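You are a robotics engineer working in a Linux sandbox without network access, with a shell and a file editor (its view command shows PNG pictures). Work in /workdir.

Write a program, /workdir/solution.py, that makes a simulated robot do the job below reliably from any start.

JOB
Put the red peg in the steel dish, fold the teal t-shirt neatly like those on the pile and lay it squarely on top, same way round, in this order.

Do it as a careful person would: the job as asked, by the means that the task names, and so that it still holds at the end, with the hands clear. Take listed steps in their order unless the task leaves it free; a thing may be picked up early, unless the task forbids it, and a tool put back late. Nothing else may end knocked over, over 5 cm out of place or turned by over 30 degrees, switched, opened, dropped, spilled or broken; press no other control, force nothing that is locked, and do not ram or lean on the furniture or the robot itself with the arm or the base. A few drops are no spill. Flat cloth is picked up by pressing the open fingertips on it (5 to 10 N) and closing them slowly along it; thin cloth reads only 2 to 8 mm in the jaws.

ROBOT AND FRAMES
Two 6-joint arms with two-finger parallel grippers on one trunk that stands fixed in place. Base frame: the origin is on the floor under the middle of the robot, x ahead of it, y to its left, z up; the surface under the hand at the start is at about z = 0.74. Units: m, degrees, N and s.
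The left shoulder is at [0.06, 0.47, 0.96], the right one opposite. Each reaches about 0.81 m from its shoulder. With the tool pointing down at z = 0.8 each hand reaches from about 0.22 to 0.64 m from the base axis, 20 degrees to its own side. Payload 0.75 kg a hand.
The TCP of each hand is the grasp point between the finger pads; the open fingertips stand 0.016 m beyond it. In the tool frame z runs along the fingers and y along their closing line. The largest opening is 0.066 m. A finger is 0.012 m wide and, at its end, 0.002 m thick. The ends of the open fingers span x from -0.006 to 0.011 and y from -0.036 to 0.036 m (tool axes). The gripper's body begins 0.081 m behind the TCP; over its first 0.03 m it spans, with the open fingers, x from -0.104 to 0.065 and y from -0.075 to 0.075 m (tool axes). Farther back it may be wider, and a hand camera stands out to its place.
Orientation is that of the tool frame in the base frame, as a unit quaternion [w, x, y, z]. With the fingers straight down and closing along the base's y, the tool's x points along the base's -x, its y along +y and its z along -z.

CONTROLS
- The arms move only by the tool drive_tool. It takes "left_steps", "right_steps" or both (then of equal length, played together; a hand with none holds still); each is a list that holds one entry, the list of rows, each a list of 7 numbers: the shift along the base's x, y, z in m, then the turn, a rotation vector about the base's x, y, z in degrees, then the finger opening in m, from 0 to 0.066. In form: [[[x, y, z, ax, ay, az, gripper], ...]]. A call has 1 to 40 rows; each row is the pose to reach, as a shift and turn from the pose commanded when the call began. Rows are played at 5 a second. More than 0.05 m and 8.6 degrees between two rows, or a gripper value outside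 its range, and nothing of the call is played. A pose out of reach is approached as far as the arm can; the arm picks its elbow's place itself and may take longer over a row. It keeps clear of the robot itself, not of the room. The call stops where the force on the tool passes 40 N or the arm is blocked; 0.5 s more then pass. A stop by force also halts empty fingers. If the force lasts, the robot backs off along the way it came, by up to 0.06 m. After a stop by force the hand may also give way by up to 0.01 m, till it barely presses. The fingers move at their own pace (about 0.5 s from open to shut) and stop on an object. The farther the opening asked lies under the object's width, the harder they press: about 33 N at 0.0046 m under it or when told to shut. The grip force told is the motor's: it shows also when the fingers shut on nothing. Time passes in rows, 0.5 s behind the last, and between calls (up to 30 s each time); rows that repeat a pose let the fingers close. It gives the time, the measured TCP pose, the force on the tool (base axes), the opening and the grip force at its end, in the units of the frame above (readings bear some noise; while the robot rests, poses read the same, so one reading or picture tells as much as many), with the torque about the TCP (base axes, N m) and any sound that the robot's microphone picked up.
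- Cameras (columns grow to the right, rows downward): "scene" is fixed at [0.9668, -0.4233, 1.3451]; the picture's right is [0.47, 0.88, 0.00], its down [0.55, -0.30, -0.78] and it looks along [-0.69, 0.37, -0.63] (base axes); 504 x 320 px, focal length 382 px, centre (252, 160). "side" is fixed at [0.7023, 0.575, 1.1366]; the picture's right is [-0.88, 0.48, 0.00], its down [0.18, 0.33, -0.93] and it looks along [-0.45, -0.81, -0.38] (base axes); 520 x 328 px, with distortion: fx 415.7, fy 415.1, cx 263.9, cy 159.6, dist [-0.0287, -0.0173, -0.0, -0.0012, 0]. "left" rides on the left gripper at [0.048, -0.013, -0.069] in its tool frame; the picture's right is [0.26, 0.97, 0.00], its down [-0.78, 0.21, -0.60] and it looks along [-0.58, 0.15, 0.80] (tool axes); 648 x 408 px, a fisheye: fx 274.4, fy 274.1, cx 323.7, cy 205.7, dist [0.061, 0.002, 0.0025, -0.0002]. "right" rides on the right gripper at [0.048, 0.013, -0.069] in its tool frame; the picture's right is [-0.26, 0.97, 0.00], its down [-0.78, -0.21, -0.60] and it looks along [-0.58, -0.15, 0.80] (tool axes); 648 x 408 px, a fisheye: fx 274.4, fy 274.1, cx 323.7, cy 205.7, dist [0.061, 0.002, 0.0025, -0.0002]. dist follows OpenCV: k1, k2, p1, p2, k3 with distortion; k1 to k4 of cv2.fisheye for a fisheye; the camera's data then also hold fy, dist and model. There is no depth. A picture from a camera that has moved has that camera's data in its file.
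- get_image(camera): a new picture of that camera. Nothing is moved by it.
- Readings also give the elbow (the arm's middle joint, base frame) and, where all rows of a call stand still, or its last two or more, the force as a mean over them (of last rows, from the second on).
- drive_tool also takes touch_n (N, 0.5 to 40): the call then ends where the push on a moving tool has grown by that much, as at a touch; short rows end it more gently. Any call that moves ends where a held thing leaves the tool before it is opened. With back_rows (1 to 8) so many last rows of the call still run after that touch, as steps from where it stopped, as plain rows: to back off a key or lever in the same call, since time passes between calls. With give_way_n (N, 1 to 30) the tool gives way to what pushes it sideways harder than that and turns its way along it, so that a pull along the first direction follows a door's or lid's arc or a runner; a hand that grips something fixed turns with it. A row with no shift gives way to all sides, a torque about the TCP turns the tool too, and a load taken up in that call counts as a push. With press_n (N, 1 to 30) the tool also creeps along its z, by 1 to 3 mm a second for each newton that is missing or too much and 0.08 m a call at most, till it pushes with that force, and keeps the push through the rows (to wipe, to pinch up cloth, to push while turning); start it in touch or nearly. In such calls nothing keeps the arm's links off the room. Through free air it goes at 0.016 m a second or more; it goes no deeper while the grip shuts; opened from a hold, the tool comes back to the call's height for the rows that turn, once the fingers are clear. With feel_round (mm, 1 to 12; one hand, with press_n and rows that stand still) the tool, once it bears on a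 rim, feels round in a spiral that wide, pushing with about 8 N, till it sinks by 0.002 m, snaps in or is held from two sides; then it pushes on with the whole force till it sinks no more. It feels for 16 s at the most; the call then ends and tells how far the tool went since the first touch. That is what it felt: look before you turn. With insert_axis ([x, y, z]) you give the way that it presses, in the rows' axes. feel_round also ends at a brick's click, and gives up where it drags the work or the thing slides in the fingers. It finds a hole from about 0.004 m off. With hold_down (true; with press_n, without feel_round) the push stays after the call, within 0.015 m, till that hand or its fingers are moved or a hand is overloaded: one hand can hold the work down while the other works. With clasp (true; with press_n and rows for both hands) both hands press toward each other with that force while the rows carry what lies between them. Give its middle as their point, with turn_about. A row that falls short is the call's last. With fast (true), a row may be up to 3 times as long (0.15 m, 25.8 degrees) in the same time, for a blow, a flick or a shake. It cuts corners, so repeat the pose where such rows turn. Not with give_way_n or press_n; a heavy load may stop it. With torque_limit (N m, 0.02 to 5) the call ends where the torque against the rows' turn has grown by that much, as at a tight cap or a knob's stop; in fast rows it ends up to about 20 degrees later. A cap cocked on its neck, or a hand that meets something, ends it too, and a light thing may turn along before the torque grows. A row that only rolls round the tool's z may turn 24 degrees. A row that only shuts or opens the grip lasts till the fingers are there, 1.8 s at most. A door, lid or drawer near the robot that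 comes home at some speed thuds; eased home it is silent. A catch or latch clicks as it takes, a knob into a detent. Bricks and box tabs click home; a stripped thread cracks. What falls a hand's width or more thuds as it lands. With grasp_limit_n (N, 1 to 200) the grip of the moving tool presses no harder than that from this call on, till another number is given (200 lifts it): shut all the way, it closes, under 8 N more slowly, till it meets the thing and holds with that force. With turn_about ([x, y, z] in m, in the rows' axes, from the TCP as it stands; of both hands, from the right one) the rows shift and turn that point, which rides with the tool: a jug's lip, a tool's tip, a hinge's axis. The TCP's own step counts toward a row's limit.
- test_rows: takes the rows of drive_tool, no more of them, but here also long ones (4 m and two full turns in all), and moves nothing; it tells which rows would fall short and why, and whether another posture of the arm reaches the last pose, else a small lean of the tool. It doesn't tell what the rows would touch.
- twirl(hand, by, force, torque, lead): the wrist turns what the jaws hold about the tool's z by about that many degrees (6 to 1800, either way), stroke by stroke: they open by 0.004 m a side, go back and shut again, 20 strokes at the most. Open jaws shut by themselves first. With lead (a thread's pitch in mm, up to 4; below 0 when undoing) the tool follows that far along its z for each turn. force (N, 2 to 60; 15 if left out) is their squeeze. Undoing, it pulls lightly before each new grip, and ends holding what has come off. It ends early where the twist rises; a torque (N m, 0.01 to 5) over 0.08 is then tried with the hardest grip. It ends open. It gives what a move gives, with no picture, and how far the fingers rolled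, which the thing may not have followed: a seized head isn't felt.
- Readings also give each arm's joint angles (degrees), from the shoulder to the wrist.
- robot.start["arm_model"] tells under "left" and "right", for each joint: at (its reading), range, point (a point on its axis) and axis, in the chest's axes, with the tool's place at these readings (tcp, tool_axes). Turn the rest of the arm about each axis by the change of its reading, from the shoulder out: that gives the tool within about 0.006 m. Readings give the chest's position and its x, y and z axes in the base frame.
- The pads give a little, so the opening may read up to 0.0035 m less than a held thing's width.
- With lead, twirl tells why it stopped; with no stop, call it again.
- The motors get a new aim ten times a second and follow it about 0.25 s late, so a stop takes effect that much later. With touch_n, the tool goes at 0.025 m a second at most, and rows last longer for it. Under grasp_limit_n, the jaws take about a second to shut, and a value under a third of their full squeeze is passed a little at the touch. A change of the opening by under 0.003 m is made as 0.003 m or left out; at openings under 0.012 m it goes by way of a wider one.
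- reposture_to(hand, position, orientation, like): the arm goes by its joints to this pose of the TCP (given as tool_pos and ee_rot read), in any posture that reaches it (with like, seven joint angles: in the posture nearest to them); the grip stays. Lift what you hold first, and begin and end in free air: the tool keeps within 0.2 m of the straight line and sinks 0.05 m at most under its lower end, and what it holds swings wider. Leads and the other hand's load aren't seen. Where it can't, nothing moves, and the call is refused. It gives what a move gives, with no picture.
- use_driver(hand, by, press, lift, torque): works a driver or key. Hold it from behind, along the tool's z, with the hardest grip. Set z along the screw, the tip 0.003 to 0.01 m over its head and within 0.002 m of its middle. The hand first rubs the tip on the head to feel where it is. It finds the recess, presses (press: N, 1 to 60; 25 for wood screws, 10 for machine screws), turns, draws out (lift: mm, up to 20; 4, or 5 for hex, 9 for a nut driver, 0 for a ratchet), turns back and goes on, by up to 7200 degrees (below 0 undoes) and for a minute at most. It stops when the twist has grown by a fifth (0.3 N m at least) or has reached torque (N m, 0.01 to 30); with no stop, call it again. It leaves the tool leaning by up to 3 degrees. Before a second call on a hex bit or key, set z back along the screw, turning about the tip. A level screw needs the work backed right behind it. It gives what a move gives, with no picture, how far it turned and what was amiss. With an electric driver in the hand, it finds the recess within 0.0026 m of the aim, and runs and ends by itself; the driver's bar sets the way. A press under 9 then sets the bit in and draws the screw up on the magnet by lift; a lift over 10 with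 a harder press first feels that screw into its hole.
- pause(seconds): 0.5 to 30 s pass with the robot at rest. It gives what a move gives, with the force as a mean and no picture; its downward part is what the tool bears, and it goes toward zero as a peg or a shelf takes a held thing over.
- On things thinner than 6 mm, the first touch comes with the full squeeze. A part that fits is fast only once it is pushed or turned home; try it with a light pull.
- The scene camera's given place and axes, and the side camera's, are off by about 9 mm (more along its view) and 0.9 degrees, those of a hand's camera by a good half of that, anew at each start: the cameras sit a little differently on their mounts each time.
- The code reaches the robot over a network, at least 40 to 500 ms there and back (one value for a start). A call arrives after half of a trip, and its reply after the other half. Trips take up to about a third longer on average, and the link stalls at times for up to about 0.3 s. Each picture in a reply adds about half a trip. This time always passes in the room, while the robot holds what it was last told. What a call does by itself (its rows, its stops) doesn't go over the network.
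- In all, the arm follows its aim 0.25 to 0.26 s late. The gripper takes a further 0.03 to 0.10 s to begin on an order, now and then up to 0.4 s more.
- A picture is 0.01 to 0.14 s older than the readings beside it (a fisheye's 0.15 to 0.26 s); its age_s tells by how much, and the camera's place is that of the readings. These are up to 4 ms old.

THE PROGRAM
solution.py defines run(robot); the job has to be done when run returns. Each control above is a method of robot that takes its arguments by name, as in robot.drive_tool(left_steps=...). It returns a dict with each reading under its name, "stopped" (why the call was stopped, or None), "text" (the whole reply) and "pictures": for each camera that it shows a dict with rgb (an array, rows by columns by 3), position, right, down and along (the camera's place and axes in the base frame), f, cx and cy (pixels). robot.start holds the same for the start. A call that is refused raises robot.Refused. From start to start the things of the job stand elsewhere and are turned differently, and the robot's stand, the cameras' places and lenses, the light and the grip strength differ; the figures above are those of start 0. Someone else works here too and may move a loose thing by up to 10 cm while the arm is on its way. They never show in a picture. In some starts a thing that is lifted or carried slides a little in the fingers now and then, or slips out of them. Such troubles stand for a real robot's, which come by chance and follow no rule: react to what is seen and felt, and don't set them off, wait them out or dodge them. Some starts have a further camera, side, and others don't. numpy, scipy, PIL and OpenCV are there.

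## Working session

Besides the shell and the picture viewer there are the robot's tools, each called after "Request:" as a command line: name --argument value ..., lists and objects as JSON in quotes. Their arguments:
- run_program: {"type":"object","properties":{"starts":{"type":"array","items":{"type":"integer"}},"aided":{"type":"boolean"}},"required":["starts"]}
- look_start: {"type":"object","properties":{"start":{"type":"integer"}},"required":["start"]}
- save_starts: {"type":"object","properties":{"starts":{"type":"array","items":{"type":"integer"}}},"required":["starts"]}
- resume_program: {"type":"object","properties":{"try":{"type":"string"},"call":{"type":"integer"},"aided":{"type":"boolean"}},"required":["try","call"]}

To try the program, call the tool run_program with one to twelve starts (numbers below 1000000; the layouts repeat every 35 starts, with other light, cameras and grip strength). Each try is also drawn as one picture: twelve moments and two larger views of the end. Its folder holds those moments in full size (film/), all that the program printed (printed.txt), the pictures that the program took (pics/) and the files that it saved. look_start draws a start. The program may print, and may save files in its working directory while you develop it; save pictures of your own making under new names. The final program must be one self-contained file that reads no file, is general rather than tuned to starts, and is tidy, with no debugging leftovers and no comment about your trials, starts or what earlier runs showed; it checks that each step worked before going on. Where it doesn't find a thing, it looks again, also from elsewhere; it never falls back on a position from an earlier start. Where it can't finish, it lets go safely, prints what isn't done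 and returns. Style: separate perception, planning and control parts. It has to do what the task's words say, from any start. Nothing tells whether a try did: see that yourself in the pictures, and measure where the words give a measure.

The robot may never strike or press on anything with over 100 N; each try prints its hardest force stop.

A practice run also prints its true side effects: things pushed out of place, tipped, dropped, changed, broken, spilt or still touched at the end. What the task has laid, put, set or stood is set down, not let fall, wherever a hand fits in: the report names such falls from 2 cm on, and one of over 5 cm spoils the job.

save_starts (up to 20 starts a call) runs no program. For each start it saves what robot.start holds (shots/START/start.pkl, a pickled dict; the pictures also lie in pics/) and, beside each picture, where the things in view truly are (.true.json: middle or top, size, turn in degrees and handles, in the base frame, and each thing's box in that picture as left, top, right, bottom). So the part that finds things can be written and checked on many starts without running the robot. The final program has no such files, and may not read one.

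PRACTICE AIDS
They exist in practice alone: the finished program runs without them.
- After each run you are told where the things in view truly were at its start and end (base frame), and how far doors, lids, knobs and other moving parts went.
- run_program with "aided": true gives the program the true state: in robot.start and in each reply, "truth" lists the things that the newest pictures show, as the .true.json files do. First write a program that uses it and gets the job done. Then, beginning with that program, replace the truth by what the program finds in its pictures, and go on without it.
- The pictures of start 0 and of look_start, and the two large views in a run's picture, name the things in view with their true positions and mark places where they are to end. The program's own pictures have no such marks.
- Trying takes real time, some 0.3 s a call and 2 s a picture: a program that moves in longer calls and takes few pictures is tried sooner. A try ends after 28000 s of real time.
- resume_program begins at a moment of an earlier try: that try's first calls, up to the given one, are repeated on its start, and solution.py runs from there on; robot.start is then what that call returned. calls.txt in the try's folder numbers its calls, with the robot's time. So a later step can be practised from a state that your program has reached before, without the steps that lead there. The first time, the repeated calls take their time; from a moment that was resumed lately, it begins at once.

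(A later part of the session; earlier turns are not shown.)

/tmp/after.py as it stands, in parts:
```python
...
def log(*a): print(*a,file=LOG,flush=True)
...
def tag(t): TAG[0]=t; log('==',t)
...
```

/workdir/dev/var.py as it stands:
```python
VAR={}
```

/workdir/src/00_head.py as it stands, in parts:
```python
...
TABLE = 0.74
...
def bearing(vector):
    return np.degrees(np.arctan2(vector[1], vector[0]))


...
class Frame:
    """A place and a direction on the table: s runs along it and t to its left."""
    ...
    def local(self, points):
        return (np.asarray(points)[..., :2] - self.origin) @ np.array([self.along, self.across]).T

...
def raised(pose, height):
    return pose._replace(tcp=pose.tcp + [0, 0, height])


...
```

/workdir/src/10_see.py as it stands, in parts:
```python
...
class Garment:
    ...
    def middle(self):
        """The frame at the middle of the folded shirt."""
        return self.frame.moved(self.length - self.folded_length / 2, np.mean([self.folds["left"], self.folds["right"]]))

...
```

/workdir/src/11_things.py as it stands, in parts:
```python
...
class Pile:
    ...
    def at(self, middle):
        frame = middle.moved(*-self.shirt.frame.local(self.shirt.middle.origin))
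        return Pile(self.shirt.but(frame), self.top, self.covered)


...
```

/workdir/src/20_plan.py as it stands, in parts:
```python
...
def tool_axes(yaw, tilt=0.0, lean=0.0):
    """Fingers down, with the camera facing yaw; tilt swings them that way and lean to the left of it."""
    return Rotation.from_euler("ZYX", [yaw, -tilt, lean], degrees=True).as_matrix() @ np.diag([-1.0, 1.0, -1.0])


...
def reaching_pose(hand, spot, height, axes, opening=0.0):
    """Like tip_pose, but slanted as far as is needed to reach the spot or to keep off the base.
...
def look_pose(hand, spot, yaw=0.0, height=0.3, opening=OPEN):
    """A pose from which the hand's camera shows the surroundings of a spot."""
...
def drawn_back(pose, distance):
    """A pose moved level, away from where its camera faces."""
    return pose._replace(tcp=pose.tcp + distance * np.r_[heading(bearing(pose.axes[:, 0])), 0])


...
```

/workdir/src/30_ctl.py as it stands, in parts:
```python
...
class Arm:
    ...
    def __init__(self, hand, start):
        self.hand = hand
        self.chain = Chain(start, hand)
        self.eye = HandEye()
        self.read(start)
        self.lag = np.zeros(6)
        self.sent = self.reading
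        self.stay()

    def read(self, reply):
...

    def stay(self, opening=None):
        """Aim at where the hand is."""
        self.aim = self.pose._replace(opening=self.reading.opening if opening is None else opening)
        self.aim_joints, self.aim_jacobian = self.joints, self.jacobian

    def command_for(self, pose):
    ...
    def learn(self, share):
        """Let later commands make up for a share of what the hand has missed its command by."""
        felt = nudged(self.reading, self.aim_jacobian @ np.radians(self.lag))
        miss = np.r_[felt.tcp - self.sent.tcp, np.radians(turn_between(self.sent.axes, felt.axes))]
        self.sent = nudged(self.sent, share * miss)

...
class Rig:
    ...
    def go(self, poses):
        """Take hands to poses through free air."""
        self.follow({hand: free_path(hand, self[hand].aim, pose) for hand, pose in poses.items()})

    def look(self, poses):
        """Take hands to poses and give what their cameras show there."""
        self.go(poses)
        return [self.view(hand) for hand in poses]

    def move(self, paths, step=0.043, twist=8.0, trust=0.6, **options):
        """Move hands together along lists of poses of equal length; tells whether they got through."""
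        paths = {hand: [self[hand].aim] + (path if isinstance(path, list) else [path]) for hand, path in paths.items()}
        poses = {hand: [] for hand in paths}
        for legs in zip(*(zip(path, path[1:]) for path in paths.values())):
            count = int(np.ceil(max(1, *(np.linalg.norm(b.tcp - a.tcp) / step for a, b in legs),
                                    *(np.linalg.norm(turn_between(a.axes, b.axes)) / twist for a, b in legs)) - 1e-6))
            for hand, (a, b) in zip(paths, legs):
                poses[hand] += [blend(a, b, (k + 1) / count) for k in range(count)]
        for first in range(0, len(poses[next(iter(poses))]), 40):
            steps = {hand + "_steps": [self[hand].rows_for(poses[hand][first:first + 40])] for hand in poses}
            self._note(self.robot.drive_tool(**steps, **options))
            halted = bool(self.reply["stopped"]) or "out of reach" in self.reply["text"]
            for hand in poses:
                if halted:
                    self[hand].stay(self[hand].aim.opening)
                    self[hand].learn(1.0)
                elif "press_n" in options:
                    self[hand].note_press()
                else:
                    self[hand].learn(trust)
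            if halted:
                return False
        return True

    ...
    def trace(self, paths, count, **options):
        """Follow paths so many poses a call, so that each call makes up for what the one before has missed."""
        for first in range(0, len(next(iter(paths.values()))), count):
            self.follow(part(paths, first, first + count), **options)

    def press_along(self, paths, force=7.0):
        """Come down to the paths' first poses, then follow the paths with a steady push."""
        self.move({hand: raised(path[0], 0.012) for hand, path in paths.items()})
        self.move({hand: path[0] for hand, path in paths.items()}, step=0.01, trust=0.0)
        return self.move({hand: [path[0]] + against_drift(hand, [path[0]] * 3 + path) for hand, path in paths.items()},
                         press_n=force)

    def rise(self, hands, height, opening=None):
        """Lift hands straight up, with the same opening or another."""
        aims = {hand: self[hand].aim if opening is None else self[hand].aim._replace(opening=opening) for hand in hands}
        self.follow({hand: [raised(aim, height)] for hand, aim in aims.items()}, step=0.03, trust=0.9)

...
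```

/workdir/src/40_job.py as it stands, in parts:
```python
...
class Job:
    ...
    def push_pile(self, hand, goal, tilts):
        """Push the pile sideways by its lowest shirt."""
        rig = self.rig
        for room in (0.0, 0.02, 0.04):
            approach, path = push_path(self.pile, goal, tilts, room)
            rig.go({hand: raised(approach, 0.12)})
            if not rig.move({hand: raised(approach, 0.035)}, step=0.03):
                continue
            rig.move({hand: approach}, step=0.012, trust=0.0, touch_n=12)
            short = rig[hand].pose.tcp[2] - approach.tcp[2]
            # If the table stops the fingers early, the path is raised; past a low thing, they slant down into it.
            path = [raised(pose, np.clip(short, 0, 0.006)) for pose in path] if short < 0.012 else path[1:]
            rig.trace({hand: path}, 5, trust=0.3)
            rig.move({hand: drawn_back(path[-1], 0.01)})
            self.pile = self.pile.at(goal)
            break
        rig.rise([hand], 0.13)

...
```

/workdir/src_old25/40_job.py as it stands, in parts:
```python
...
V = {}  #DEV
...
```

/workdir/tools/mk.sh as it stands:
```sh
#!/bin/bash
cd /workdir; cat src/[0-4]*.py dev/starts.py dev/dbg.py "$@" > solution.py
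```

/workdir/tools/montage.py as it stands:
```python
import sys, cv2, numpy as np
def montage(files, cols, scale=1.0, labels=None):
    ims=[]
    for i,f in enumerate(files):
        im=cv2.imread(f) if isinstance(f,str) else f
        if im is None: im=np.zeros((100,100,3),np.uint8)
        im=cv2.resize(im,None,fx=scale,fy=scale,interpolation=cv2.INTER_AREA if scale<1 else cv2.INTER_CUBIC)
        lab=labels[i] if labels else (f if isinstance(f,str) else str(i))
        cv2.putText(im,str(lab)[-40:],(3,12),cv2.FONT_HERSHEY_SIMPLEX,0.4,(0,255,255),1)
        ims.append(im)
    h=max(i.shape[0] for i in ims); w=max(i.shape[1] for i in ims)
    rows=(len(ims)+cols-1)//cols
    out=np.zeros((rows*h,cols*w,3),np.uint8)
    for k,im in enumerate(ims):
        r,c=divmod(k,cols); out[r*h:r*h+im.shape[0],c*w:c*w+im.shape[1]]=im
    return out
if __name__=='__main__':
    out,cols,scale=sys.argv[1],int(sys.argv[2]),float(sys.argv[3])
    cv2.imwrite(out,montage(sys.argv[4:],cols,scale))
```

```bash
cd /workdir; cat tools/raw.py | head -20; python3 - <<'EOF'
import sys,pickle; sys.path.insert(0,'tools')
import cv2,numpy as np
from montage import montage
A=pickle.load(open('runs/027_start36/pics.pkl','rb'))
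sel=[(t,k,p) for t,k,p in A if t in('far','strip','half lifted','half landed','half','bundle','hanging','over','laying','on pile')]
print([(t,k) for t,k,p in sel])
sel=[x for x in sel if (x[0],x[1]) in [('strip','left'),('half','left'),('bundle','left'),('hanging','scene'),('over','scene'),('laying','scene'),('laying','left'),('on pile','right'),('half landed','scene')]]
cv2.imwrite('viz/m1.png',montage([cv2.resize(p['rgb'][:,:,::-1],(648,408)) for t,k,p in sel],4,0.6,[t+' '+k for t,k,p in sel]))
EOF
grep truth runs/027_start36/log.txt | cut -c1-260 | tail -14
```

```text
import sys,pickle; sys.path.insert(0,'tools')
from geo import *; from montage import montage
# raw.py run starts cols scale tag:cam[:i] ...
run,starts,cols,scale=sys.argv[1],sys.argv[2].split(','),int(sys.argv[3]),float(sys.argv[4]); ims=[];labs=[]
for s in starts:
    A=pickle.load(open(f'runs/{run}_start{s}/pics.pkl','rb'))
    for spec in sys.argv[5:]:
        t,cam,*i=spec.split(':'); L=[p for tag,k,p in A if tag==t and k==cam]; i=int(i[0]) if i else -1
        if not L or i>=len(L): ims.append(np.zeros((408,648,3),np.uint8)); labs.append(''); continue
        ims.append(cv2.resize(L[i]['rgb'][:,:,::-1],(648,408))); labs.append(f'{s} {t} {cam[0]}')
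cv2.imwrite('viz/m1.png',montage(ims,cols,scale,labs))
[('far', 'left'), ('far', 'right'), ('strip', 'left'), ('strip', 'right'), ('half lifted', 'scene'), ('half lifted', 'left'), ('half lifted', 'right'), ('half landed', 'scene'), ('half landed', 'left'), ('half landed', 'right'), ('half', 'left'), ('half', 'right'), ('bundle', 'left'), ('bundle', 'right'), ('hanging', 'scene'), ('hanging', 'left'), ('hanging', 'right'), ('over', 'scene'), ('laying', 'scene'), ('laying', 'left'), ('laying', 'right'), ('over', 'scene'), ('laying', 'scene'), ('laying', 'left'), ('laying', 'right'), ('on pile', 'right'), ('on pile', 'right')]
  truth {'centre': [0.384, -0.093, 0.842], 'top_z': 1.049, 'own_corners': [[0.351, -0.151, 1.048], [0.317, -0.141, 1.044], [0.469, -0.088, 0.758], [0.356, -0.01, 0.763]], 'lies_open': 0.24, 'neck': [0.451, 0.02, 0.742]}
  truth {'centre': [0.384, -0.093, 0.842], 'top_z': 1.049, 'own_corners': [[0.351, -0.151, 1.048], [0.317, -0.141, 1.044], [0.469, -0.088, 0.758], [0.356, -0.01, 0.763]], 'lies_open': 0.24, 'neck': [0.451, 0.02, 0.742]}
  truth {'centre': [0.393, -0.075, 0.753], 'top_z': 0.794, 'own_corners': [[0.419, -0.058, 0.782], [0.397, -0.028, 0.794], [0.456, -0.1, 0.749], [0.35, -0.006, 0.751]], 'lies_open': 0.24, 'neck': [0.449, 0.014, 0.742]}
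  truth {'centre': [0.397, -0.072, 0.753], 'top_z': 0.784, 'own_corners': [[0.481, 0.021, 0.742], [0.444, 0.032, 0.742], [0.456, -0.1, 0.751], [0.35, -0.006, 0.756]], 'lies_open': 0.25, 'neck': [0.449, 0.014, 0.742]}
  truth {'centre': [0.369, 0.016, 0.752], 'top_z': 0.784, 'own_corners': [[0.36, 0.14, 0.742], [0.323, 0.122, 0.742], [0.431, 0.041, 0.751], [0.289, 0.028, 0.756]], 'lies_open': 0.25, 'neck': [0.341, 0.113, 0.742]}
  truth {'centre': [0.334, 0.111, 0.752], 'top_z': 0.778, 'own_corners': [[0.234, 0.189, 0.742], [0.226, 0.148, 0.742], [0.357, 0.174, 0.75], [0.272, 0.06, 0.756]], 'lies_open': 0.25, 'neck': [0.244, 0.155, 0.742]}
  truth {'centre': [0.335, 0.113, 0.752], 'top_z': 0.78, 'own_corners': [[0.249, 0.199, 0.742], [0.234, 0.158, 0.742], [0.366, 0.167, 0.751], [0.271, 0.068, 0.758]], 'lies_open': 0.22, 'neck': [0.253, 0.163, 0.742]}
  truth {'centre': [0.352, 0.111, 0.955], 'top_z': 1.077, 'own_corners': [[0.37, 0.157, 0.84], [0.322, 0.08, 0.869], [0.374, 0.138, 0.924], [0.389, 0.202, 0.834]], 'lies_open': 0.12, 'neck': [0.341, 0.053, 0.852]}
  truth {'centre': [0.353, 0.11, 0.955], 'top_z': 1.077, 'own_corners': [[0.368, 0.161, 0.84], [0.322, 0.08, 0.869], [0.374, 0.137, 0.923], [0.394, 0.202, 0.834]], 'lies_open': 0.13, 'neck': [0.344, 0.05, 0.852]}
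  truth {'centre': [0.361, -0.15, 0.815], 'top_z': 0.857, 'own_corners': [[0.46, -0.088, 0.805], [0.441, -0.205, 0.819], [0.389, -0.114, 0.821], [0.462, -0.068, 0.766]], 'lies_open': 0.29, 'neck': [0.466, -0.202, 0.809]}
  truth {'centre': [0.357, -0.143, 0.813], 'top_z': 0.862, 'own_corners': [[0.453, -0.066, 0.803], [0.444, -0.193, 0.813], [0.388, -0.11, 0.811], [0.439, -0.053, 0.749]], 'lies_open': 0.29, 'neck': [0.467, -0.186, 0.802]}
  truth {'centre': [0.357, -0.143, 0.813], 'top_z': 0.862, 'own_corners': [[0.453, -0.066, 0.803], [0.444, -0.193, 0.813], [0.388, -0.11, 0.811], [0.439, -0.053, 0.749]], 'lies_open': 0.29, 'neck': [0.467, -0.186, 0.802]}
  truth {'centre': [0.354, -0.143, 0.811], 'top_z': 0.838, 'own_corners': [[0.451, -0.063, 0.804], [0.444, -0.191, 0.812], [0.387, -0.109, 0.81], [0.435, -0.052, 0.746]], 'lies_open': 0.32, 'neck': [0.465, -0.181, 0.803]}
  truth {'centre': [0.352, -0.322, 0.808], 'top_z': 0.837, 'own_corners': [[0.464, -0.259, 0.795], [0.435, -0.388, 0.812], [0.394, -0.297, 0.808], [0.412, -0.226, 0.741]], 'lies_open': 0.32, 'neck': [0.458, -0.375, 0.804]}
```

View /workdir/viz/m1.png

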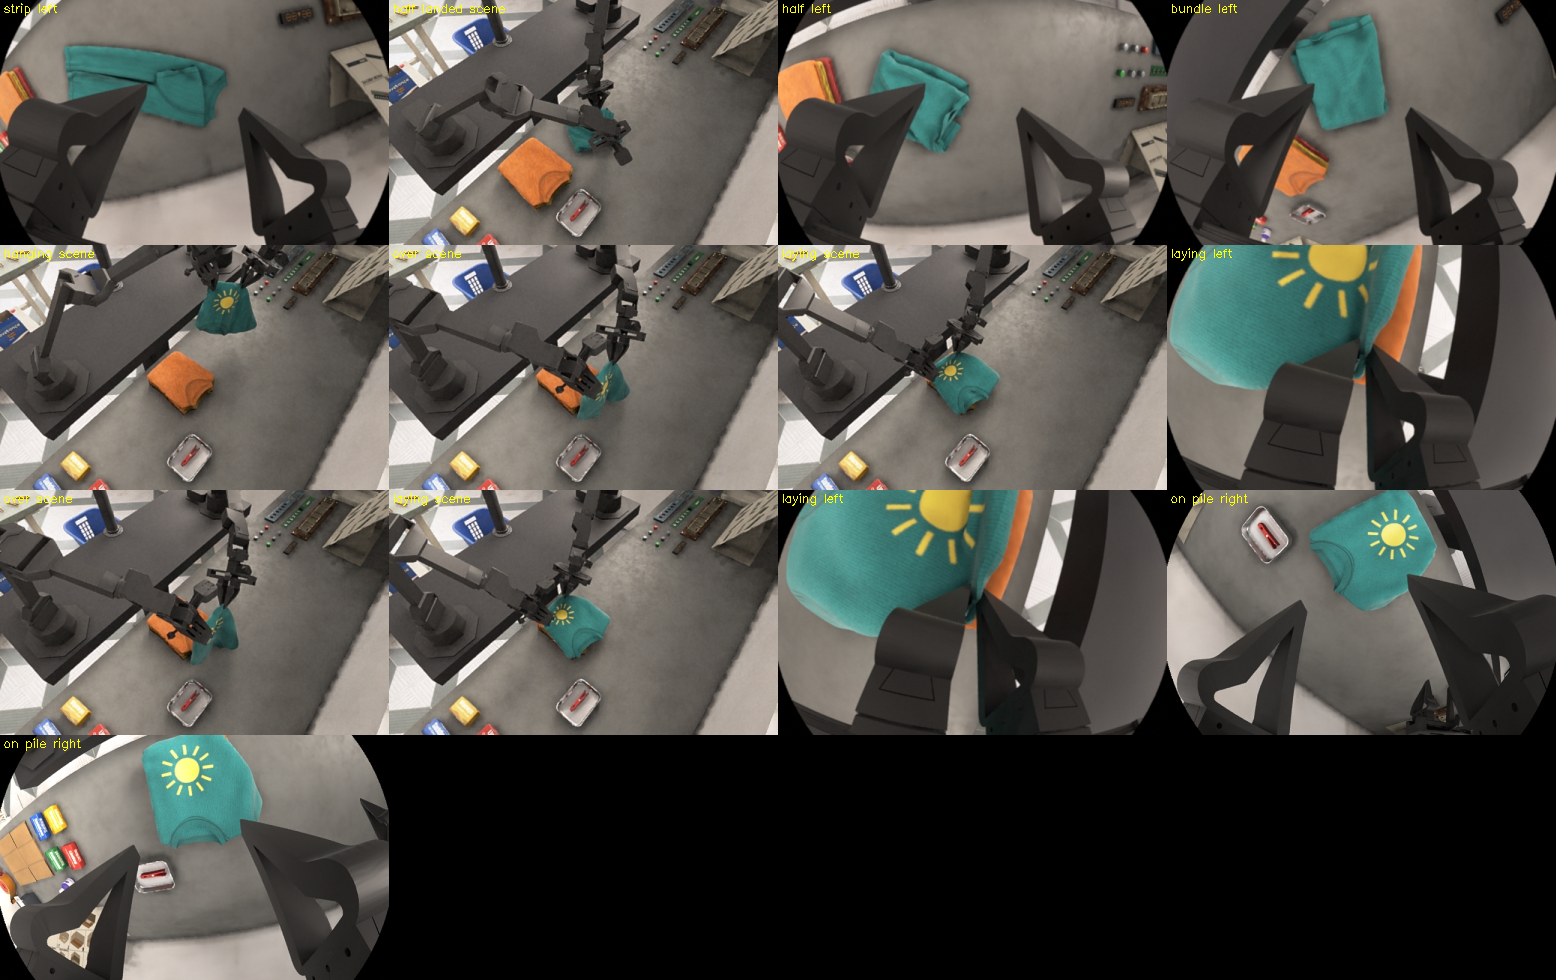

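```bash
cd /workdir; ls runs/026_start41/film; cat > tools/endfilm.py <<'EOF'
import sys,glob,json,cv2,numpy as np; sys.path.insert(0,'tools')
from montage import montage
# endfilm.py run starts cols scale back,back : right-camera pictures counted from the end
run,starts,cols,scale=sys.argv[1],sys.argv[2].split(','),int(sys.argv[3]),float(sys.argv[4]); ims=[];labs=[]
for s in starts:
    F=sorted(glob.glob(f'runs/{run}_start{s}/pics/*_right.png'))
    for b in sys.argv[5].split(','):
        ims.append(cv2.imread(F[-int(b)])[:300,100:560]); labs.append(s+' '+F[-int(b)].split('/')[-1][:3])
cv2.imwrite('viz/m1.png',montage(ims,cols,scale,labs))
EOF
python3 tools/endfilm.py 026 41,51,64,65,60,62,36,43,47,54,57,67 4 0.85 4
```

```text
00_0s.png
01_18s.png
02_39s.png
03_64s.png
04_83s.png
05_104s.png
06_126s.png
07_153s.png
08_184s.png
09_233s.png
10_276s.png
11_320s.png
```

View /workdir/viz/m1.png

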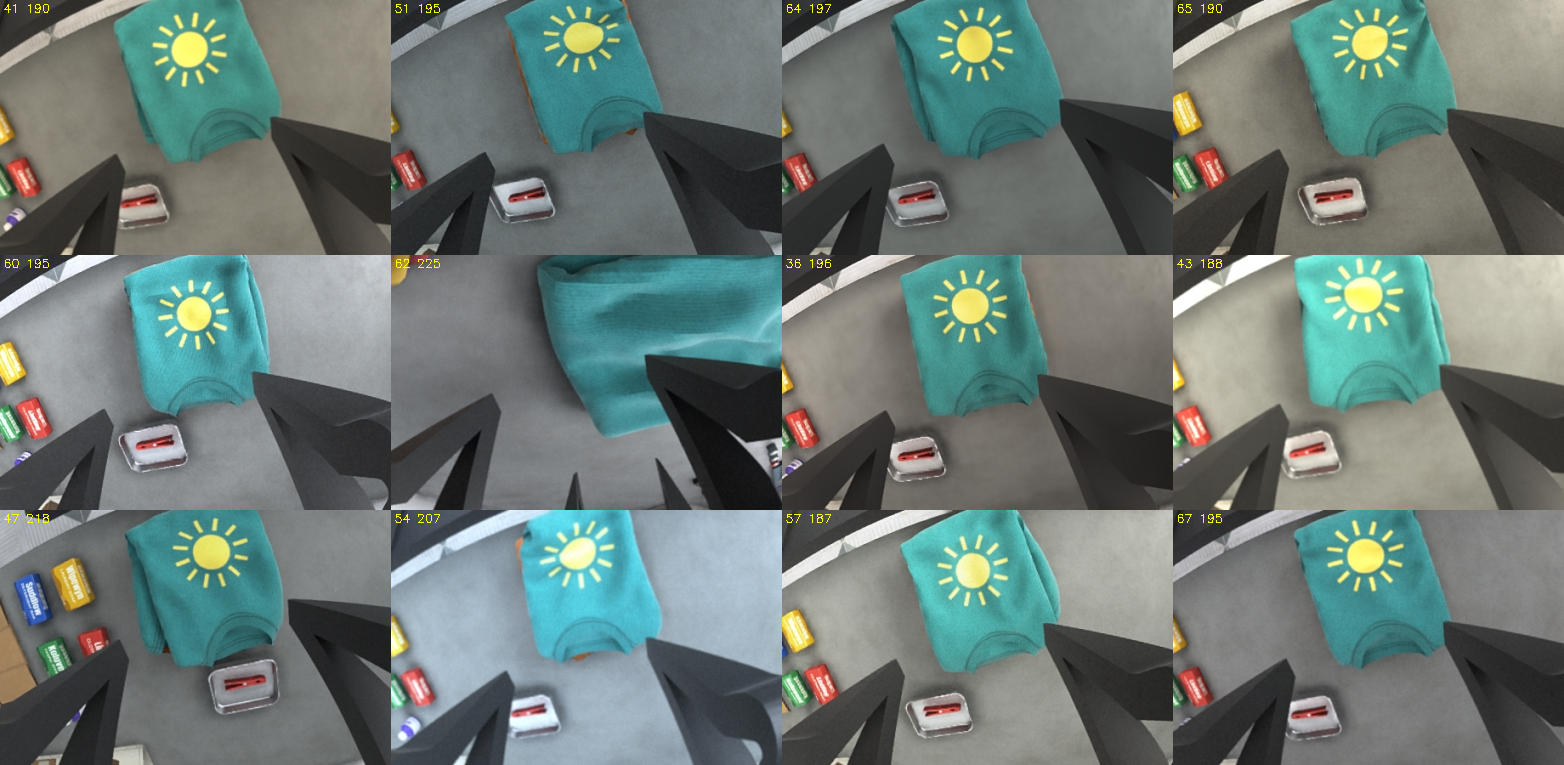

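```bash
cd /workdir; cat > tools/tt.py <<'EOF'
import sys,numpy as np
# lines: start  teal centre(2) 4 corners(12) neck(3) orange(2) yaw
for l in sys.stdin:
    v=l.replace('[',' ').replace(']',' ').replace(',',' ').split()
    if not v: continue
    k=v[0]; v=np.array(v[1:],float); a=np.radians(v[-1]+90); R=np.array([[np.cos(a),np.sin(a)],[-np.sin(a),np.cos(a)]]); c=v[-3:-1]
    P=v[:18].reshape(6,3); L=np.c_[(P[:,:2]-c)@R.T,P[:,2]-0.802]*1000
    f=lambda p:'(%4.0f %4.0f %3.0f)'%tuple(p)
    print(k,'mid',f(L[0]),'hem',f(L[1]),f(L[2]),'sleeves',f(L[3]),f(L[4]),'neck',f(L[5]))
EOF
python3 tools/tt.py <<'EOF'
41 [0.357, -0.369, 0.814] [[0.433, -0.321, 0.807], [0.451, -0.448, 0.809], [0.421, -0.323, 0.816], [0.401, -0.409, 0.807]] [0.48, -0.347, 0.804] 0.368 -0.368 -85
51 [0.364, -0.424, 0.817] [[0.456, -0.389, 0.813], [0.458, -0.461, 0.807], [0.409, -0.358, 0.822], [0.417, -0.488, 0.814]] [0.473, -0.392, 0.804] 0.378 -0.426 -88
64 [0.374, -0.433, 0.813] [[0.46, -0.398, 0.807], [0.461, -0.531, 0.806], [0.426, -0.38, 0.817], [0.449, -0.464, 0.807]] [0.495, -0.411, 0.803] 0.381 -0.435 -88
65 [0.356, -0.385, 0.815] [[0.446, -0.332, 0.807], [0.466, -0.449, 0.805], [0.391, -0.333, 0.819], [0.406, -0.429, 0.811]] [0.466, -0.348, 0.804] 0.364 -0.391 -83
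60 [0.374, -0.36, 0.812] [[0.453, -0.282, 0.806], [0.463, -0.427, 0.807], [0.421, -0.316, 0.813], [0.441, -0.413, 0.813]] [0.493, -0.374, 0.791] 0.372 -0.372 -92
62 [0.363, -0.379, 0.817] [[0.435, -0.288, 0.811], [0.468, -0.434, 0.809], [0.4, -0.312, 0.831], [0.404, -0.44, 0.823]] [0.476, -0.353, 0.804] 0.373 -0.381 -82
36 [0.357, -0.334, 0.816] [[0.454, -0.299, 0.808], [0.446, -0.395, 0.81], [0.421, -0.294, 0.822], [0.393, -0.385, 0.811]] [0.473, -0.34, 0.802] 0.36 -0.332 -94
43 [0.367, -0.409, 0.814] [[0.464, -0.31, 0.802], [0.467, -0.48, 0.814], [0.411, -0.363, 0.812], [0.429, -0.459, 0.812]] [0.479, -0.412, 0.804] 0.372 -0.411 -88
47 [0.349, -0.407, 0.813] [[0.439, -0.37, 0.808], [0.432, -0.521, 0.809], [0.417, -0.373, 0.816], [0.391, -0.457, 0.808]] [0.47, -0.39, 0.804] 0.358 -0.417 -94
54 [0.352, -0.405, 0.816] [[0.449, -0.346, 0.808], [0.44, -0.437, 0.809], [0.403, -0.352, 0.822], [0.414, -0.43, 0.811]] [0.465, -0.419, 0.804] 0.371 -0.407 -87
57 [0.363, -0.351, 0.813] [[0.431, -0.246, 0.805], [0.459, -0.405, 0.807], [0.425, -0.306, 0.813], [0.426, -0.404, 0.82]] [0.482, -0.343, 0.793] 0.362 -0.354 -83
67 [0.361, -0.384, 0.816] [[0.466, -0.313, 0.808], [0.448, -0.416, 0.807], [0.398, -0.331, 0.819], [0.415, -0.443, 0.819]] [0.475, -0.379, 0.804] 0.37 -0.386 -86
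EOF
cat tools/endtab.py; python3 tools/endtab.py 025 24,25,26,27,28,29,30,31,32,33,34,0 FINAL
```

```text
41 mid ( -11   -0  12) hem (  69   41   5) (  76  -87   7) sleeves (  57   40  14) (  29  -44   5) neck ( 113   11   2)
51 mid ( -14    2  15) hem (  79   34  11) (  79  -38   5) sleeves (  33   67  20) (  37  -63  12) neck (  96   31   2)
64 mid (  -7    2  11) hem (  80   34   5) (  77  -99   4) sleeves (  47   53  15) (  67  -31   5) neck ( 115   20   1)
65 mid (  -7    7  13) hem (  89   49   5) (  94  -70   3) sleeves (  34   54  17) (  37  -43   9) neck ( 106   30   2)
60 mid (   2   12  10) hem (  78   93   4) (  93  -52   5) sleeves (  47   58  11) (  70  -39  11) neck ( 121    2 -11)
62 mid ( -10    3  15) hem (  74   83   9) (  87  -66   7) sleeves (  36   65  29) (  22  -63  21) neck ( 106   13   2)
36 mid (  -3   -2  14) hem (  91   39   6) (  90  -57   8) sleeves (  58   42  20) (  37  -51   9) neck ( 113   -0   0)
43 mid (  -5    2  12) hem (  95   98   0) (  93  -72  12) sleeves (  41   47  10) (  55  -50  10) neck ( 107   -5   2)
47 mid ( -10    9  11) hem (  78   53   6) (  81  -99   7) sleeves (  56   48  14) (  36  -38   6) neck ( 110   35   2)
54 mid ( -19    3  14) hem (  81   57   6) (  67  -34   7) sleeves (  35   53  20) (  42  -25   9) neck (  93  -17   2)
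57 mid (   1    3  11) hem (  82   99   3) (  90  -62   5) sleeves (  68   40  11) (  57  -57  18) neck ( 120   -4  -9)
67 mid (  -9    3  14) hem ( 101   66   6) (  76  -35   5) sleeves (  32   53  17) (  41  -60  17) neck ( 105   -0   2)
import sys,re,numpy as np
# endtab.py runs starts [END|FINAL]
key=sys.argv[3] if len(sys.argv)>3 else 'FINAL'
for run in sys.argv[1].split(','):
  for s in (sys.argv[2].split(',') if sys.argv[2]!='all' else map(str,range(200))):
    try: L=open(f'runs/{run}_start{s}/log.txt').read().split('\n')
    except Exception: continue
    E={}
    for l in L:
        if l.startswith('  '+key): d=eval(l[len(key)+3:]); E[d['name']]=d
    if 'teal t-shirt' not in E or 'folded orange t-shirt' not in E: print(run,s,'--',list(E)); continue
    o=E['folded orange t-shirt']; t=E['teal t-shirt']; c=np.array(o['centre'][:2]); a=np.radians(o['yaw']+90); R=np.array([[np.cos(a),np.sin(a)],[-np.sin(a),np.cos(a)]])
    f=lambda p:np.r_[R@(np.array(p[:2])-c),p[2]-0.802]*1e3
    C=np.array([f(p) for p in t['corners']]); C=C[np.argsort(np.arctan2(C[:,1],C[:,0]))]
    fm=lambda P:' '.join('(%4d %4d %3d)'%tuple(p) for p in P)
    off=[(R@(np.array(E[k]['centre'][:2])-c)*1e3).round().astype(int).tolist() for k in E if 'yellow' in k or 'red' in k]
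    n=len([l for l in L if 'OVERHANG' in l])
    print(run,s.rjust(2),fm(C),'| hem',fm([f(p) for p in t['own_corners'][:2]]),'| neck',fm([f(t['neck'])]),'top',round(t['top_z']*1e3-802),n,off,re.sub(r"[{}' ]|0(?=\.)",'',L[0]))
025 24 ( -93  -78  14) ( 101  -98  10) (  96  100  -5) (-102   73  14) | hem ( 113   49   8) ( 110  -76  10) | neck ( 107   15  10) top 35 1 [[11, 0], [8, 0]] comb:.038
025 25 ( -93  -75  10) (  96  -80  10) ( 102   90  -3) (-105   83  16) | hem (  84   50   5) (  96  -53   5) | neck ( 109    9   2) top 38 1 [[11, -6], [7, -6]] 
025 26 ( -97  -74  10) (  89  -89   9) (  92   99   0) (-104   80  14) | hem (  90   20  10) (  96  -79   7) | neck ( 101   22  10) top 36 1 [[13, 0], [9, 0]] comb:.038
025 27 ( -86  -81  12) ( 105 -105  12) ( 111   98  -4) ( -90   84  25) | hem (  99   54   5) (  96  -91   9) | neck ( 120    2  -6) top 38 1 [[12, 0], [9, 0]] bb:.038
025 28 ( -88  -88  12) ( 104  -86   1) ( 107   90   4) ( -98   80  15) | hem (  89   81   6) (  94  -91  11) | neck ( 118    2  -3) top 32 1 [[11, -2], [7, -4]] comb:.038
025 29 ( -92  -90  16) ( 103  -93   1) ( 109   97 -11) ( -95   86  13) | hem (  79   82   4) (  86  -63   7) | neck ( 120   -3  -9) top 40 1 [[12, 1], [9, 1]] 
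025 30 (-113  -74  16) (  74  -98  11) (  97   78   6) (-107   81  21) | hem (  88   63   5) (  84  -60   6) | neck (  96  -11   2) top 39 1 [[13, 3], [9, 3]] comb:.038
025 31 ( -99  -80  10) ( 101  -93  -2) (  99   83  10) ( -99   86  22) | hem (  82   45   7) (  58  -49  14) | neck ( 108    2   2) top 45 1 [[11, -2], [7, -3]] comb:.03,bb:.038
025 32 (-136  -76  10) (  69 -102   4) (  84   77  10) (-111   82  15) | hem (  57   20   5) (  53  -15   9) | neck (  84  -22   2) top 34 2 [[12, -1], [7, -1]] comb:.038
025 33 ( -95  -77  12) (  95  -96   7) ( 103   98   6) ( -97   80  19) | hem (  95   44   8) (  86  -57   7) | neck ( 113    0   1) top 34 1 [[13, 1], [10, 1]] bb:.038
025 34 (-106  -80  16) (  99  -86   7) ( 101   96   7) (-110   80  11) | hem (  82   51   5) (  79  -71   5) | neck ( 109    4   2) top 35 1 [[11, -3], [7, -3]] comb:.03,bb:.038
025  0 (-106  -75  26) (  91  -68  15) (  77  102  14) (-111   78  21) | hem (  91   31   5) (  83  -37  10) | neck (  91   22   7) top 39 1 [[13, 1], [9, 1]] comb:.038
```

```bash
cd /workdir; python3 - <<'EOF'
def rep(p,a,b):
    s=open(p).read(); assert s.count(a)==1,(p,a,s.count(a)); open(p,'w').write(s.replace(a,b))
rep('src/40_job.py','''            if not rig.move({hand: raised(approach, 0.035)}, step=0.03):
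                continue
            rig.move({hand: approach}, step=0.012, trust=0.0, touch_n=12)
            short = rig[hand].pose.tcp[2] - approach.tcp[2]
            # If the table stops the fingers early, the path is raised; past a low thing, they slant down into it.
            path = [raised(pose, np.clip(short, 0, 0.006)) for pose in path] if short < 0.012 else path[1:]
            rig.trace({hand: path}, 5, trust=0.3)
            rig.move({hand: drawn_back(path[-1], 0.01)})
            self.pile = self.pile.at(goal)
            break
''','''            if not rig.move({hand: raised(approach, 0.025)}, step=0.03):
                continue
            if not rig.move({hand: approach}, step=0.012, trust=0.0):
                # Something low stands close behind the pile: slant down between the two.
                rig.move({hand: drawn_back(path[0], -0.004)}, step=0.008, trust=0.0)
                path = path[1:]
            short = rig[hand].pose.tcp[2] - approach.tcp[2]
            if short < 0.012:
                # Where the table has stopped the fingers early, the path is raised so that they do not scrape.
                rig.trace({hand: [raised(pose, np.clip(short, 0, 0.005)) for pose in path]}, 5, trust=0.3)
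                rig.move({hand: drawn_back(rig[hand].aim, 0.01)})
                self.pile = self.pile.at(goal)
                break
''')
rep('src/30_ctl.py','''        self.read(start)
        self.lag = np.zeros(6)
        self.sent = self.reading
        self.stay()
''','''        self.read(start)
        self.stay(self.reading.opening)
''')
rep('src/30_ctl.py','''    def stay(self, opening=None):
        """Aim at where the hand is."""
        self.aim = self.pose._replace(opening=self.reading.opening if opening is None else opening)
        self.aim_joints, self.aim_jacobian = self.joints, self.jacobian
''','''    def stay(self, opening):
        """Aim at where the hand is, as the robot does after a stop."""
        self.aim, self.sent, self.lag = self.pose._replace(opening=opening), self.reading, np.zeros(6)
        self.aim_joints, self.aim_jacobian = self.joints, self.jacobian
''')
rep('src/30_ctl.py','''                    self[hand].stay(self[hand].aim.opening)
                    self[hand].learn(1.0)
''','''                    self[hand].stay(self[hand].aim.opening)
''')
EOF
grep -h '!!' runs/02[2-5]_start*/log.txt | cut -c1-110 | sed 's/row [0-9]*//; s/at [0-9]* N//' | sort | uniq -c
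cat > dev/exp.py <<'EOF'
def _state(j,label):
    rig=j.rig; tag('exp '+label); rig.look({"right": look_pose("right", j.pile.shirt.middle.origin + [0.03, 0], 0, 0.3)})
    E={t['name']:t for t in rig.shown.get('truth',[]) if 'shirt' in t['name']}
    if 'teal t-shirt' not in E: return 0
    o=E.get('folded orange t-shirt'); F=Frame(o['centre'],o['yaw']+90) if o else j.pile.shirt.middle; t=E['teal t-shirt']
    f=lambda p:'(%4.0f %4.0f %3.0f)'%(*F.local(p)*1e3,p[2]*1e3-802)
    C=sorted(t['corners'],key=lambda p:bearing(F.local(p)))
    log('  EXP',label.ljust(16),'neck',f(t['neck']),'hem',*map(f,t['own_corners'][:2]),'slv',*map(f,t['own_corners'][2:]),'cor',*map(f,C),'top',round(t['top_z']*1e3-802),[(E[k]['centre'][:2],E[k]['yaw']) for k in E if 'teal' not in k and 'yellow' not in k])
    return F.local(t['neck'])
def _nudge(j,kind,neck,shift):
    rig=j.rig; F=j.pile.shirt.middle; level=j.pile.top-0.015-TABLE; tag('nudge')
    pose=lambda s,t,h,o,yaw=0:reaching_pose("right",F(s,t),level+h,tool_axes(F.angle+yaw),o)
    ts=np.linspace(neck[1]*0.8,neck[1]*0.8+shift,6)
    if kind[0]=='p':
        path=[pose(0.055,t,0.012,0.05) for t in ts]
        rig.go({"right":raised(path[0],0.06)}); rig.press_along({"right":path},float(kind[1:])); rig.rise(["right"],0.06)
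    elif kind[0]=='h':
        path=[pose(0.055,t,float(kind[1:])/1e3,0.05) for t in ts]
        rig.go({"right":raised(path[0],0.06)}); rig.move({"right":raised(path[0],0.025)}); rig.move({"right":path[0]},step=0.01,trust=0.0)
        rig.move({"right":path},trust=0.0); rig.rise(["right"],0.06)
    elif kind[0]=='c':
        s0=neck[0]-float(kind[1:])/1e3
        path=[pose(s0+o/2,neck[1],0.004,o,90) for o in np.linspace(0.036,0,7)]
        rig.go({"right":raised(path[0],0.06)}); rig.press_along({"right":path},4)
        log('  EXP width',rig["right"].reading.opening)
        rig.move({"right":[pose(s0,neck[1],0.025,0,90),pose(s0,neck[1]+shift,0.025,0,90),pose(s0+0.004,neck[1]+shift,0.012,0,90)]},step=0.01)
        rig.move({"right":[pose(s0+0.004,neck[1]+shift,0.012,0.016,90)]*3+[pose(s0+0.02,neck[1]+shift,0.012,0.016,90)]}); rig.rise(["right"],0.06)
_lay=Job.lay_on_pile
def _lay2(j):
    _lay(j); neck=_state(j,'first')
    for kind in V.get('exp',[]):
        if neck is 0: neck=np.array([0.105,0])
        shift=-0.025 if neck[1]>0 else 0.025
        _nudge(j,kind,neck,shift); neck=_state(j,f'{kind} {shift}')
Job.lay_on_pile=_lay2
EOF
sed -i 's/if neck is 0:/if np.ndim(neck)==0:/' dev/exp.py
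echo "VAR={12:dict(exp=['h12','h8','h4','p3','c18']),16:dict(exp=['p2','h6','p5','c25']),30:dict(exp=['c18','h9','h5','p2'])}" > dev/var.py
tools/mk.sh dev/exp.py dev/var.py; python3 tools/dry.py 12,30
```

```text
      1   !! False None ["left hand out of reach, approached as far as the arm can:  (row 2: the arm would meet t
      5   !! False stopped in  (left hand): the force on the tool passed its limit  (the readings are from
      3   !! False stopped in  (left hand): the held thing left the tool; the commanded pose is now the measured 
      6   !! False stopped in  (right hand): the force on the tool passed its limit  (the readings are fr
     31   !! False stopped in  (right hand): the force on the tool passed its limit  (the readings are fro
Done.
start 12 clock 344
Done.
start 30 clock 334
   == over 3   ROLL left [ 0.246 -0.081  0.875] [ 70.  32.  85.   6.  31. 169.]
```

Request:
run_program --starts '[47,51,65]' --aided true

```text
start 47: the program ran to its end; ended at 299 s after 203 calls; force stops 1, the hardest at 40 N; side effects: none; picture: runs/028_start47/film.png
truly, at the start (base frame, m): red peg middle [0.313, -0.161, 0.748], turned -4.0 degrees; tee dish top [0.56, -0.35, 0.744], turned -90.0 degrees; teal t-shirt middle [0.482, 0.127, 0.742], its own corners (two of the hem, then the upper outer ends) [[0.252, -0.042, 0.742], [0.249, 0.291, 0.742], [0.595, 0.38, 0.743], [0.599, -0.125, 0.743]], the middle of its top edge [0.685, 0.129, 0.742], 100% lying open; folded orange t-shirt middle [0.34, -0.397, 0.792], turned -90.0 degrees; folded yellow t-shirt middle [0.353, -0.398, 0.771], turned -89.0 degrees; folded red t-shirt middle [0.345, -0.395, 0.75], turned -91.0 degrees; steel dish middle [0.56, -0.35, 0.754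], turned -90.0 degrees
truly, at the end (base frame, m): red peg middle [0.554, -0.347, 0.752], turned -91.0 degrees; tee dish top [0.56, -0.35, 0.744], turned -90.0 degrees; teal t-shirt middle [0.348, -0.395, 0.816], its own corners (two of the hem, then the upper outer ends) [[0.434, -0.364, 0.807], [0.426, -0.478, 0.806], [0.404, -0.351, 0.825], [0.409, -0.435, 0.808]], the middle of its top edge [0.468, -0.403, 0.802], 28% lying open; steel dish middle [0.56, -0.35, 0.754], turned -90.0 degrees; folded orange t-shirt middle [0.351, -0.395, 0.792], turned -93.0 degrees; folded yellow t-shirt middle [0.363, -0.398, 0.771], turned -92.0 degrees; folded red t-shirt middle [0.358, -0.399, 0.75], turned -93.0 degrees; green key cap middle [0.37, 0.485, 0.75], turned 180.0 degrees; silver key cap middle [0.295, 0.485, 0.75], turned 180.0 degrees; red peg box middle [0.43, -0.605, 0.755], turned -3.0 degrees; purple whitener bottle middle [0.53, -0.71, 0.775], turned -90.0 degrees; yellow laundry soap middle [0.295, -0.605, 0.755], turned 3.0 degrees; green starch box middle [0.42, -0.7, 0.756], turned 1.0 degrees
truly, parts that move: brown carton left wall turns from 90 (shut) to 0 (open) degrees: 2 at the start, 2 to 2 on the way, 2 at the end; brown carton left bottom flap turns from 90 (shut) to 0 (open) degrees: 0 at the start, 0 to 0 on the way, 0 at the end
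Done.

start 51: the program ran to its end; ended at 322 s after 203 calls; force stops 1, the hardest at 40 N; side effects: none; picture: runs/028_start51/film.png
truly, at the start (base frame, m): red peg middle [0.396, -0.099, 0.748], turned -174.0 degrees; tee dish top [0.56, -0.35, 0.744], turned -90.0 degrees; teal t-shirt middle [0.474, 0.128, 0.742], its own corners (two of the hem, then the upper outer ends) [[0.261, -0.061, 0.742], [0.227, 0.27, 0.742], [0.563, 0.391, 0.743], [0.614, -0.111, 0.743]], the middle of its top edge [0.676, 0.149, 0.742], 100% lying open; folded orange t-shirt middle [0.356, -0.434, 0.792], turned -91.0 degrees; folded yellow t-shirt middle [0.367, -0.436, 0.771], turned -90.0 degrees; folded red t-shirt middle [0.36, -0.432, 0.75], turned -92.0 degrees; steel dish middle [0.56, -0.35, 0.754], turned -90.0 degrees; green key cap middle [0.37, 0.485, 0.75], turned 180.0 degrees; silver key cap middle [0.295, 0.485, 0.75], turned 180.0 degrees
truly, at the end (base frame, m): red peg middle [0.555, -0.35, 0.752], turned 93.0 degrees; tee dish top [0.559, -0.35, 0.744], turned -90.0 degrees; teal t-shirt middle [0.335, -0.431, 0.817], its own corners (two of the hem, then the upper outer ends) [[0.432, -0.421, 0.806], [0.432, -0.494, 0.807], [0.379, -0.371, 0.817], [0.366, -0.507, 0.817]], the middle of its top edge [0.443, -0.426, 0.804], 24% lying open; steel dish middle [0.559, -0.35, 0.754], turned -90.0 degrees; folded orange t-shirt middle [0.354, -0.433, 0.792], turned -93.0 degrees; folded yellow t-shirt middle [0.365, -0.436, 0.771], turned -93.0 degrees; folded red t-shirt middle [0.361, -0.435, 0.75], turned -93.0 degrees; green key cap middle [0.37, 0.485, 0.75], turned 180.0 degrees; silver key cap middle [0.295, 0.485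, 0.75], turned 180.0 degrees; red peg box middle [0.43, -0.605, 0.755], turned -3.0 degrees; silver key cap middle [0.37, 0.54, 0.75], turned 180.0 degrees; silver key cap middle [0.295, 0.54, 0.75], turned 180.0 degrees; black display block middle [0.465, 0.54, 0.746], turned -90.0 degrees; purple whitener bottle middle [0.53, -0.71, 0.775], turned -90.0 degrees; yellow laundry soap middle [0.295, -0.605, 0.755], turned 3.0 degrees; green starch box middle [0.42, -0.7, 0.756], turned 1.0 degrees
truly, parts that move: brown carton left wall turns from 90 (shut) to 0 (open) degrees: 2 at the start, 2 to 2 on the way, 2 at the end; brown carton left bottom flap turns from 90 (shut) to 0 (open) degrees: 0 at the start, 0 to 0 on the way, 0 at the end; brown carton left top flap turns from 90 (shut) to 0 (open) degrees: 0 at the start, 0 to 0 on the way, 0 at the end
Done.

start 65: the program ran to its end; ended at 413 s after 257 calls; force stops 0; side effects: none; picture: runs/028_start65/film.png
truly, at the start (base frame, m): red peg middle [0.389, -0.111, 0.748], turned -7.0 degrees; tee dish top [0.56, -0.3, 0.744], turned -90.0 degrees; teal t-shirt middle [0.453, 0.127, 0.742], its own corners (two of the hem, then the upper outer ends) [[0.246, -0.069, 0.742], [0.202, 0.261, 0.742], [0.534, 0.392, 0.743], [0.6, -0.108, 0.743]], the middle of its top edge [0.654, 0.153, 0.742], 100% lying open; folded orange t-shirt middle [0.349, -0.401, 0.792], turned -85.0 degrees; folded yellow t-shirt middle [0.362, -0.397, 0.771], turned -84.0 degrees; folded red t-shirt middle [0.356, -0.394, 0.75], turned -86.0 degrees; steel dish middle [0.56, -0.3, 0.754], turned -90.0 degrees; green key cap middle [0.37, 0.535, 0.75], turned 180.0 degrees; yellow laundry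 soap middle [0.295, -0.555, 0.755], turned 3.0 degrees; red peg box middle [0.43, -0.555, 0.755], turned -3.0 degrees
truly, at the end (base frame, m): red peg middle [0.551, -0.301, 0.752], turned -93.0 degrees; tee dish top [0.558, -0.301, 0.744], turned -90.0 degrees; teal t-shirt middle [0.368, -0.384, 0.814], its own corners (two of the hem, then the upper outer ends) [[0.456, -0.304, 0.784], [0.473, -0.463, 0.808], [0.384, -0.395, 0.815], [0.446, -0.418, 0.81]], the middle of its top edge [0.474, -0.393, 0.789], 27% lying open; steel dish middle [0.558, -0.301, 0.754], turned -90.0 degrees; folded orange t-shirt middle [0.352, -0.401, 0.792], turned -86.0 degrees; folded yellow t-shirt middle [0.367, -0.394, 0.771], turned -85.0 degrees; folded red t-shirt middle [0.364, -0.394, 0.75], turned -86.0 degrees; red peg box middle [0.43, -0.555, 0.755], turned -3.0 degrees; green key cap middle [0.37, 0.535, 0.75], turned 180.0 degrees; silver key cap middle [0.295, 0.535, 0.75], turned 180.0 degrees; purple whitener bottle middle [0.53, -0.66, 0.775], turned -90.0 degrees; silver key cap middle [0.37, 0.59, 0.75], turned 180.0 degrees; silver key cap middle [0.295, 0.59, 0.75], turned 180.0 degrees; yellow laundry soap middle [0.294, -0.562, 0.755], turned -2.0 degrees; green starch box middle [0.42, -0.65, 0.756], turned 1.0 degrees; black display block middle [0.465, 0.59, 0.746], turned -90.0 degrees
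truly, parts that move: brown carton left wall turns from 90 (shut) to 0 (open) degrees: 2 at the start, 2 to 2 on the way, 2 at the end; brown carton left bottom flap turns from 90 (shut) to 0 (open) degrees: 0 at the start, 0 to 0 on the way, 0 at the end; brown carton left top flap turns from 90 (shut) to 0 (open) degrees: 0 at the start, 0 to 0 on the way, 0 at the end
Done.
```

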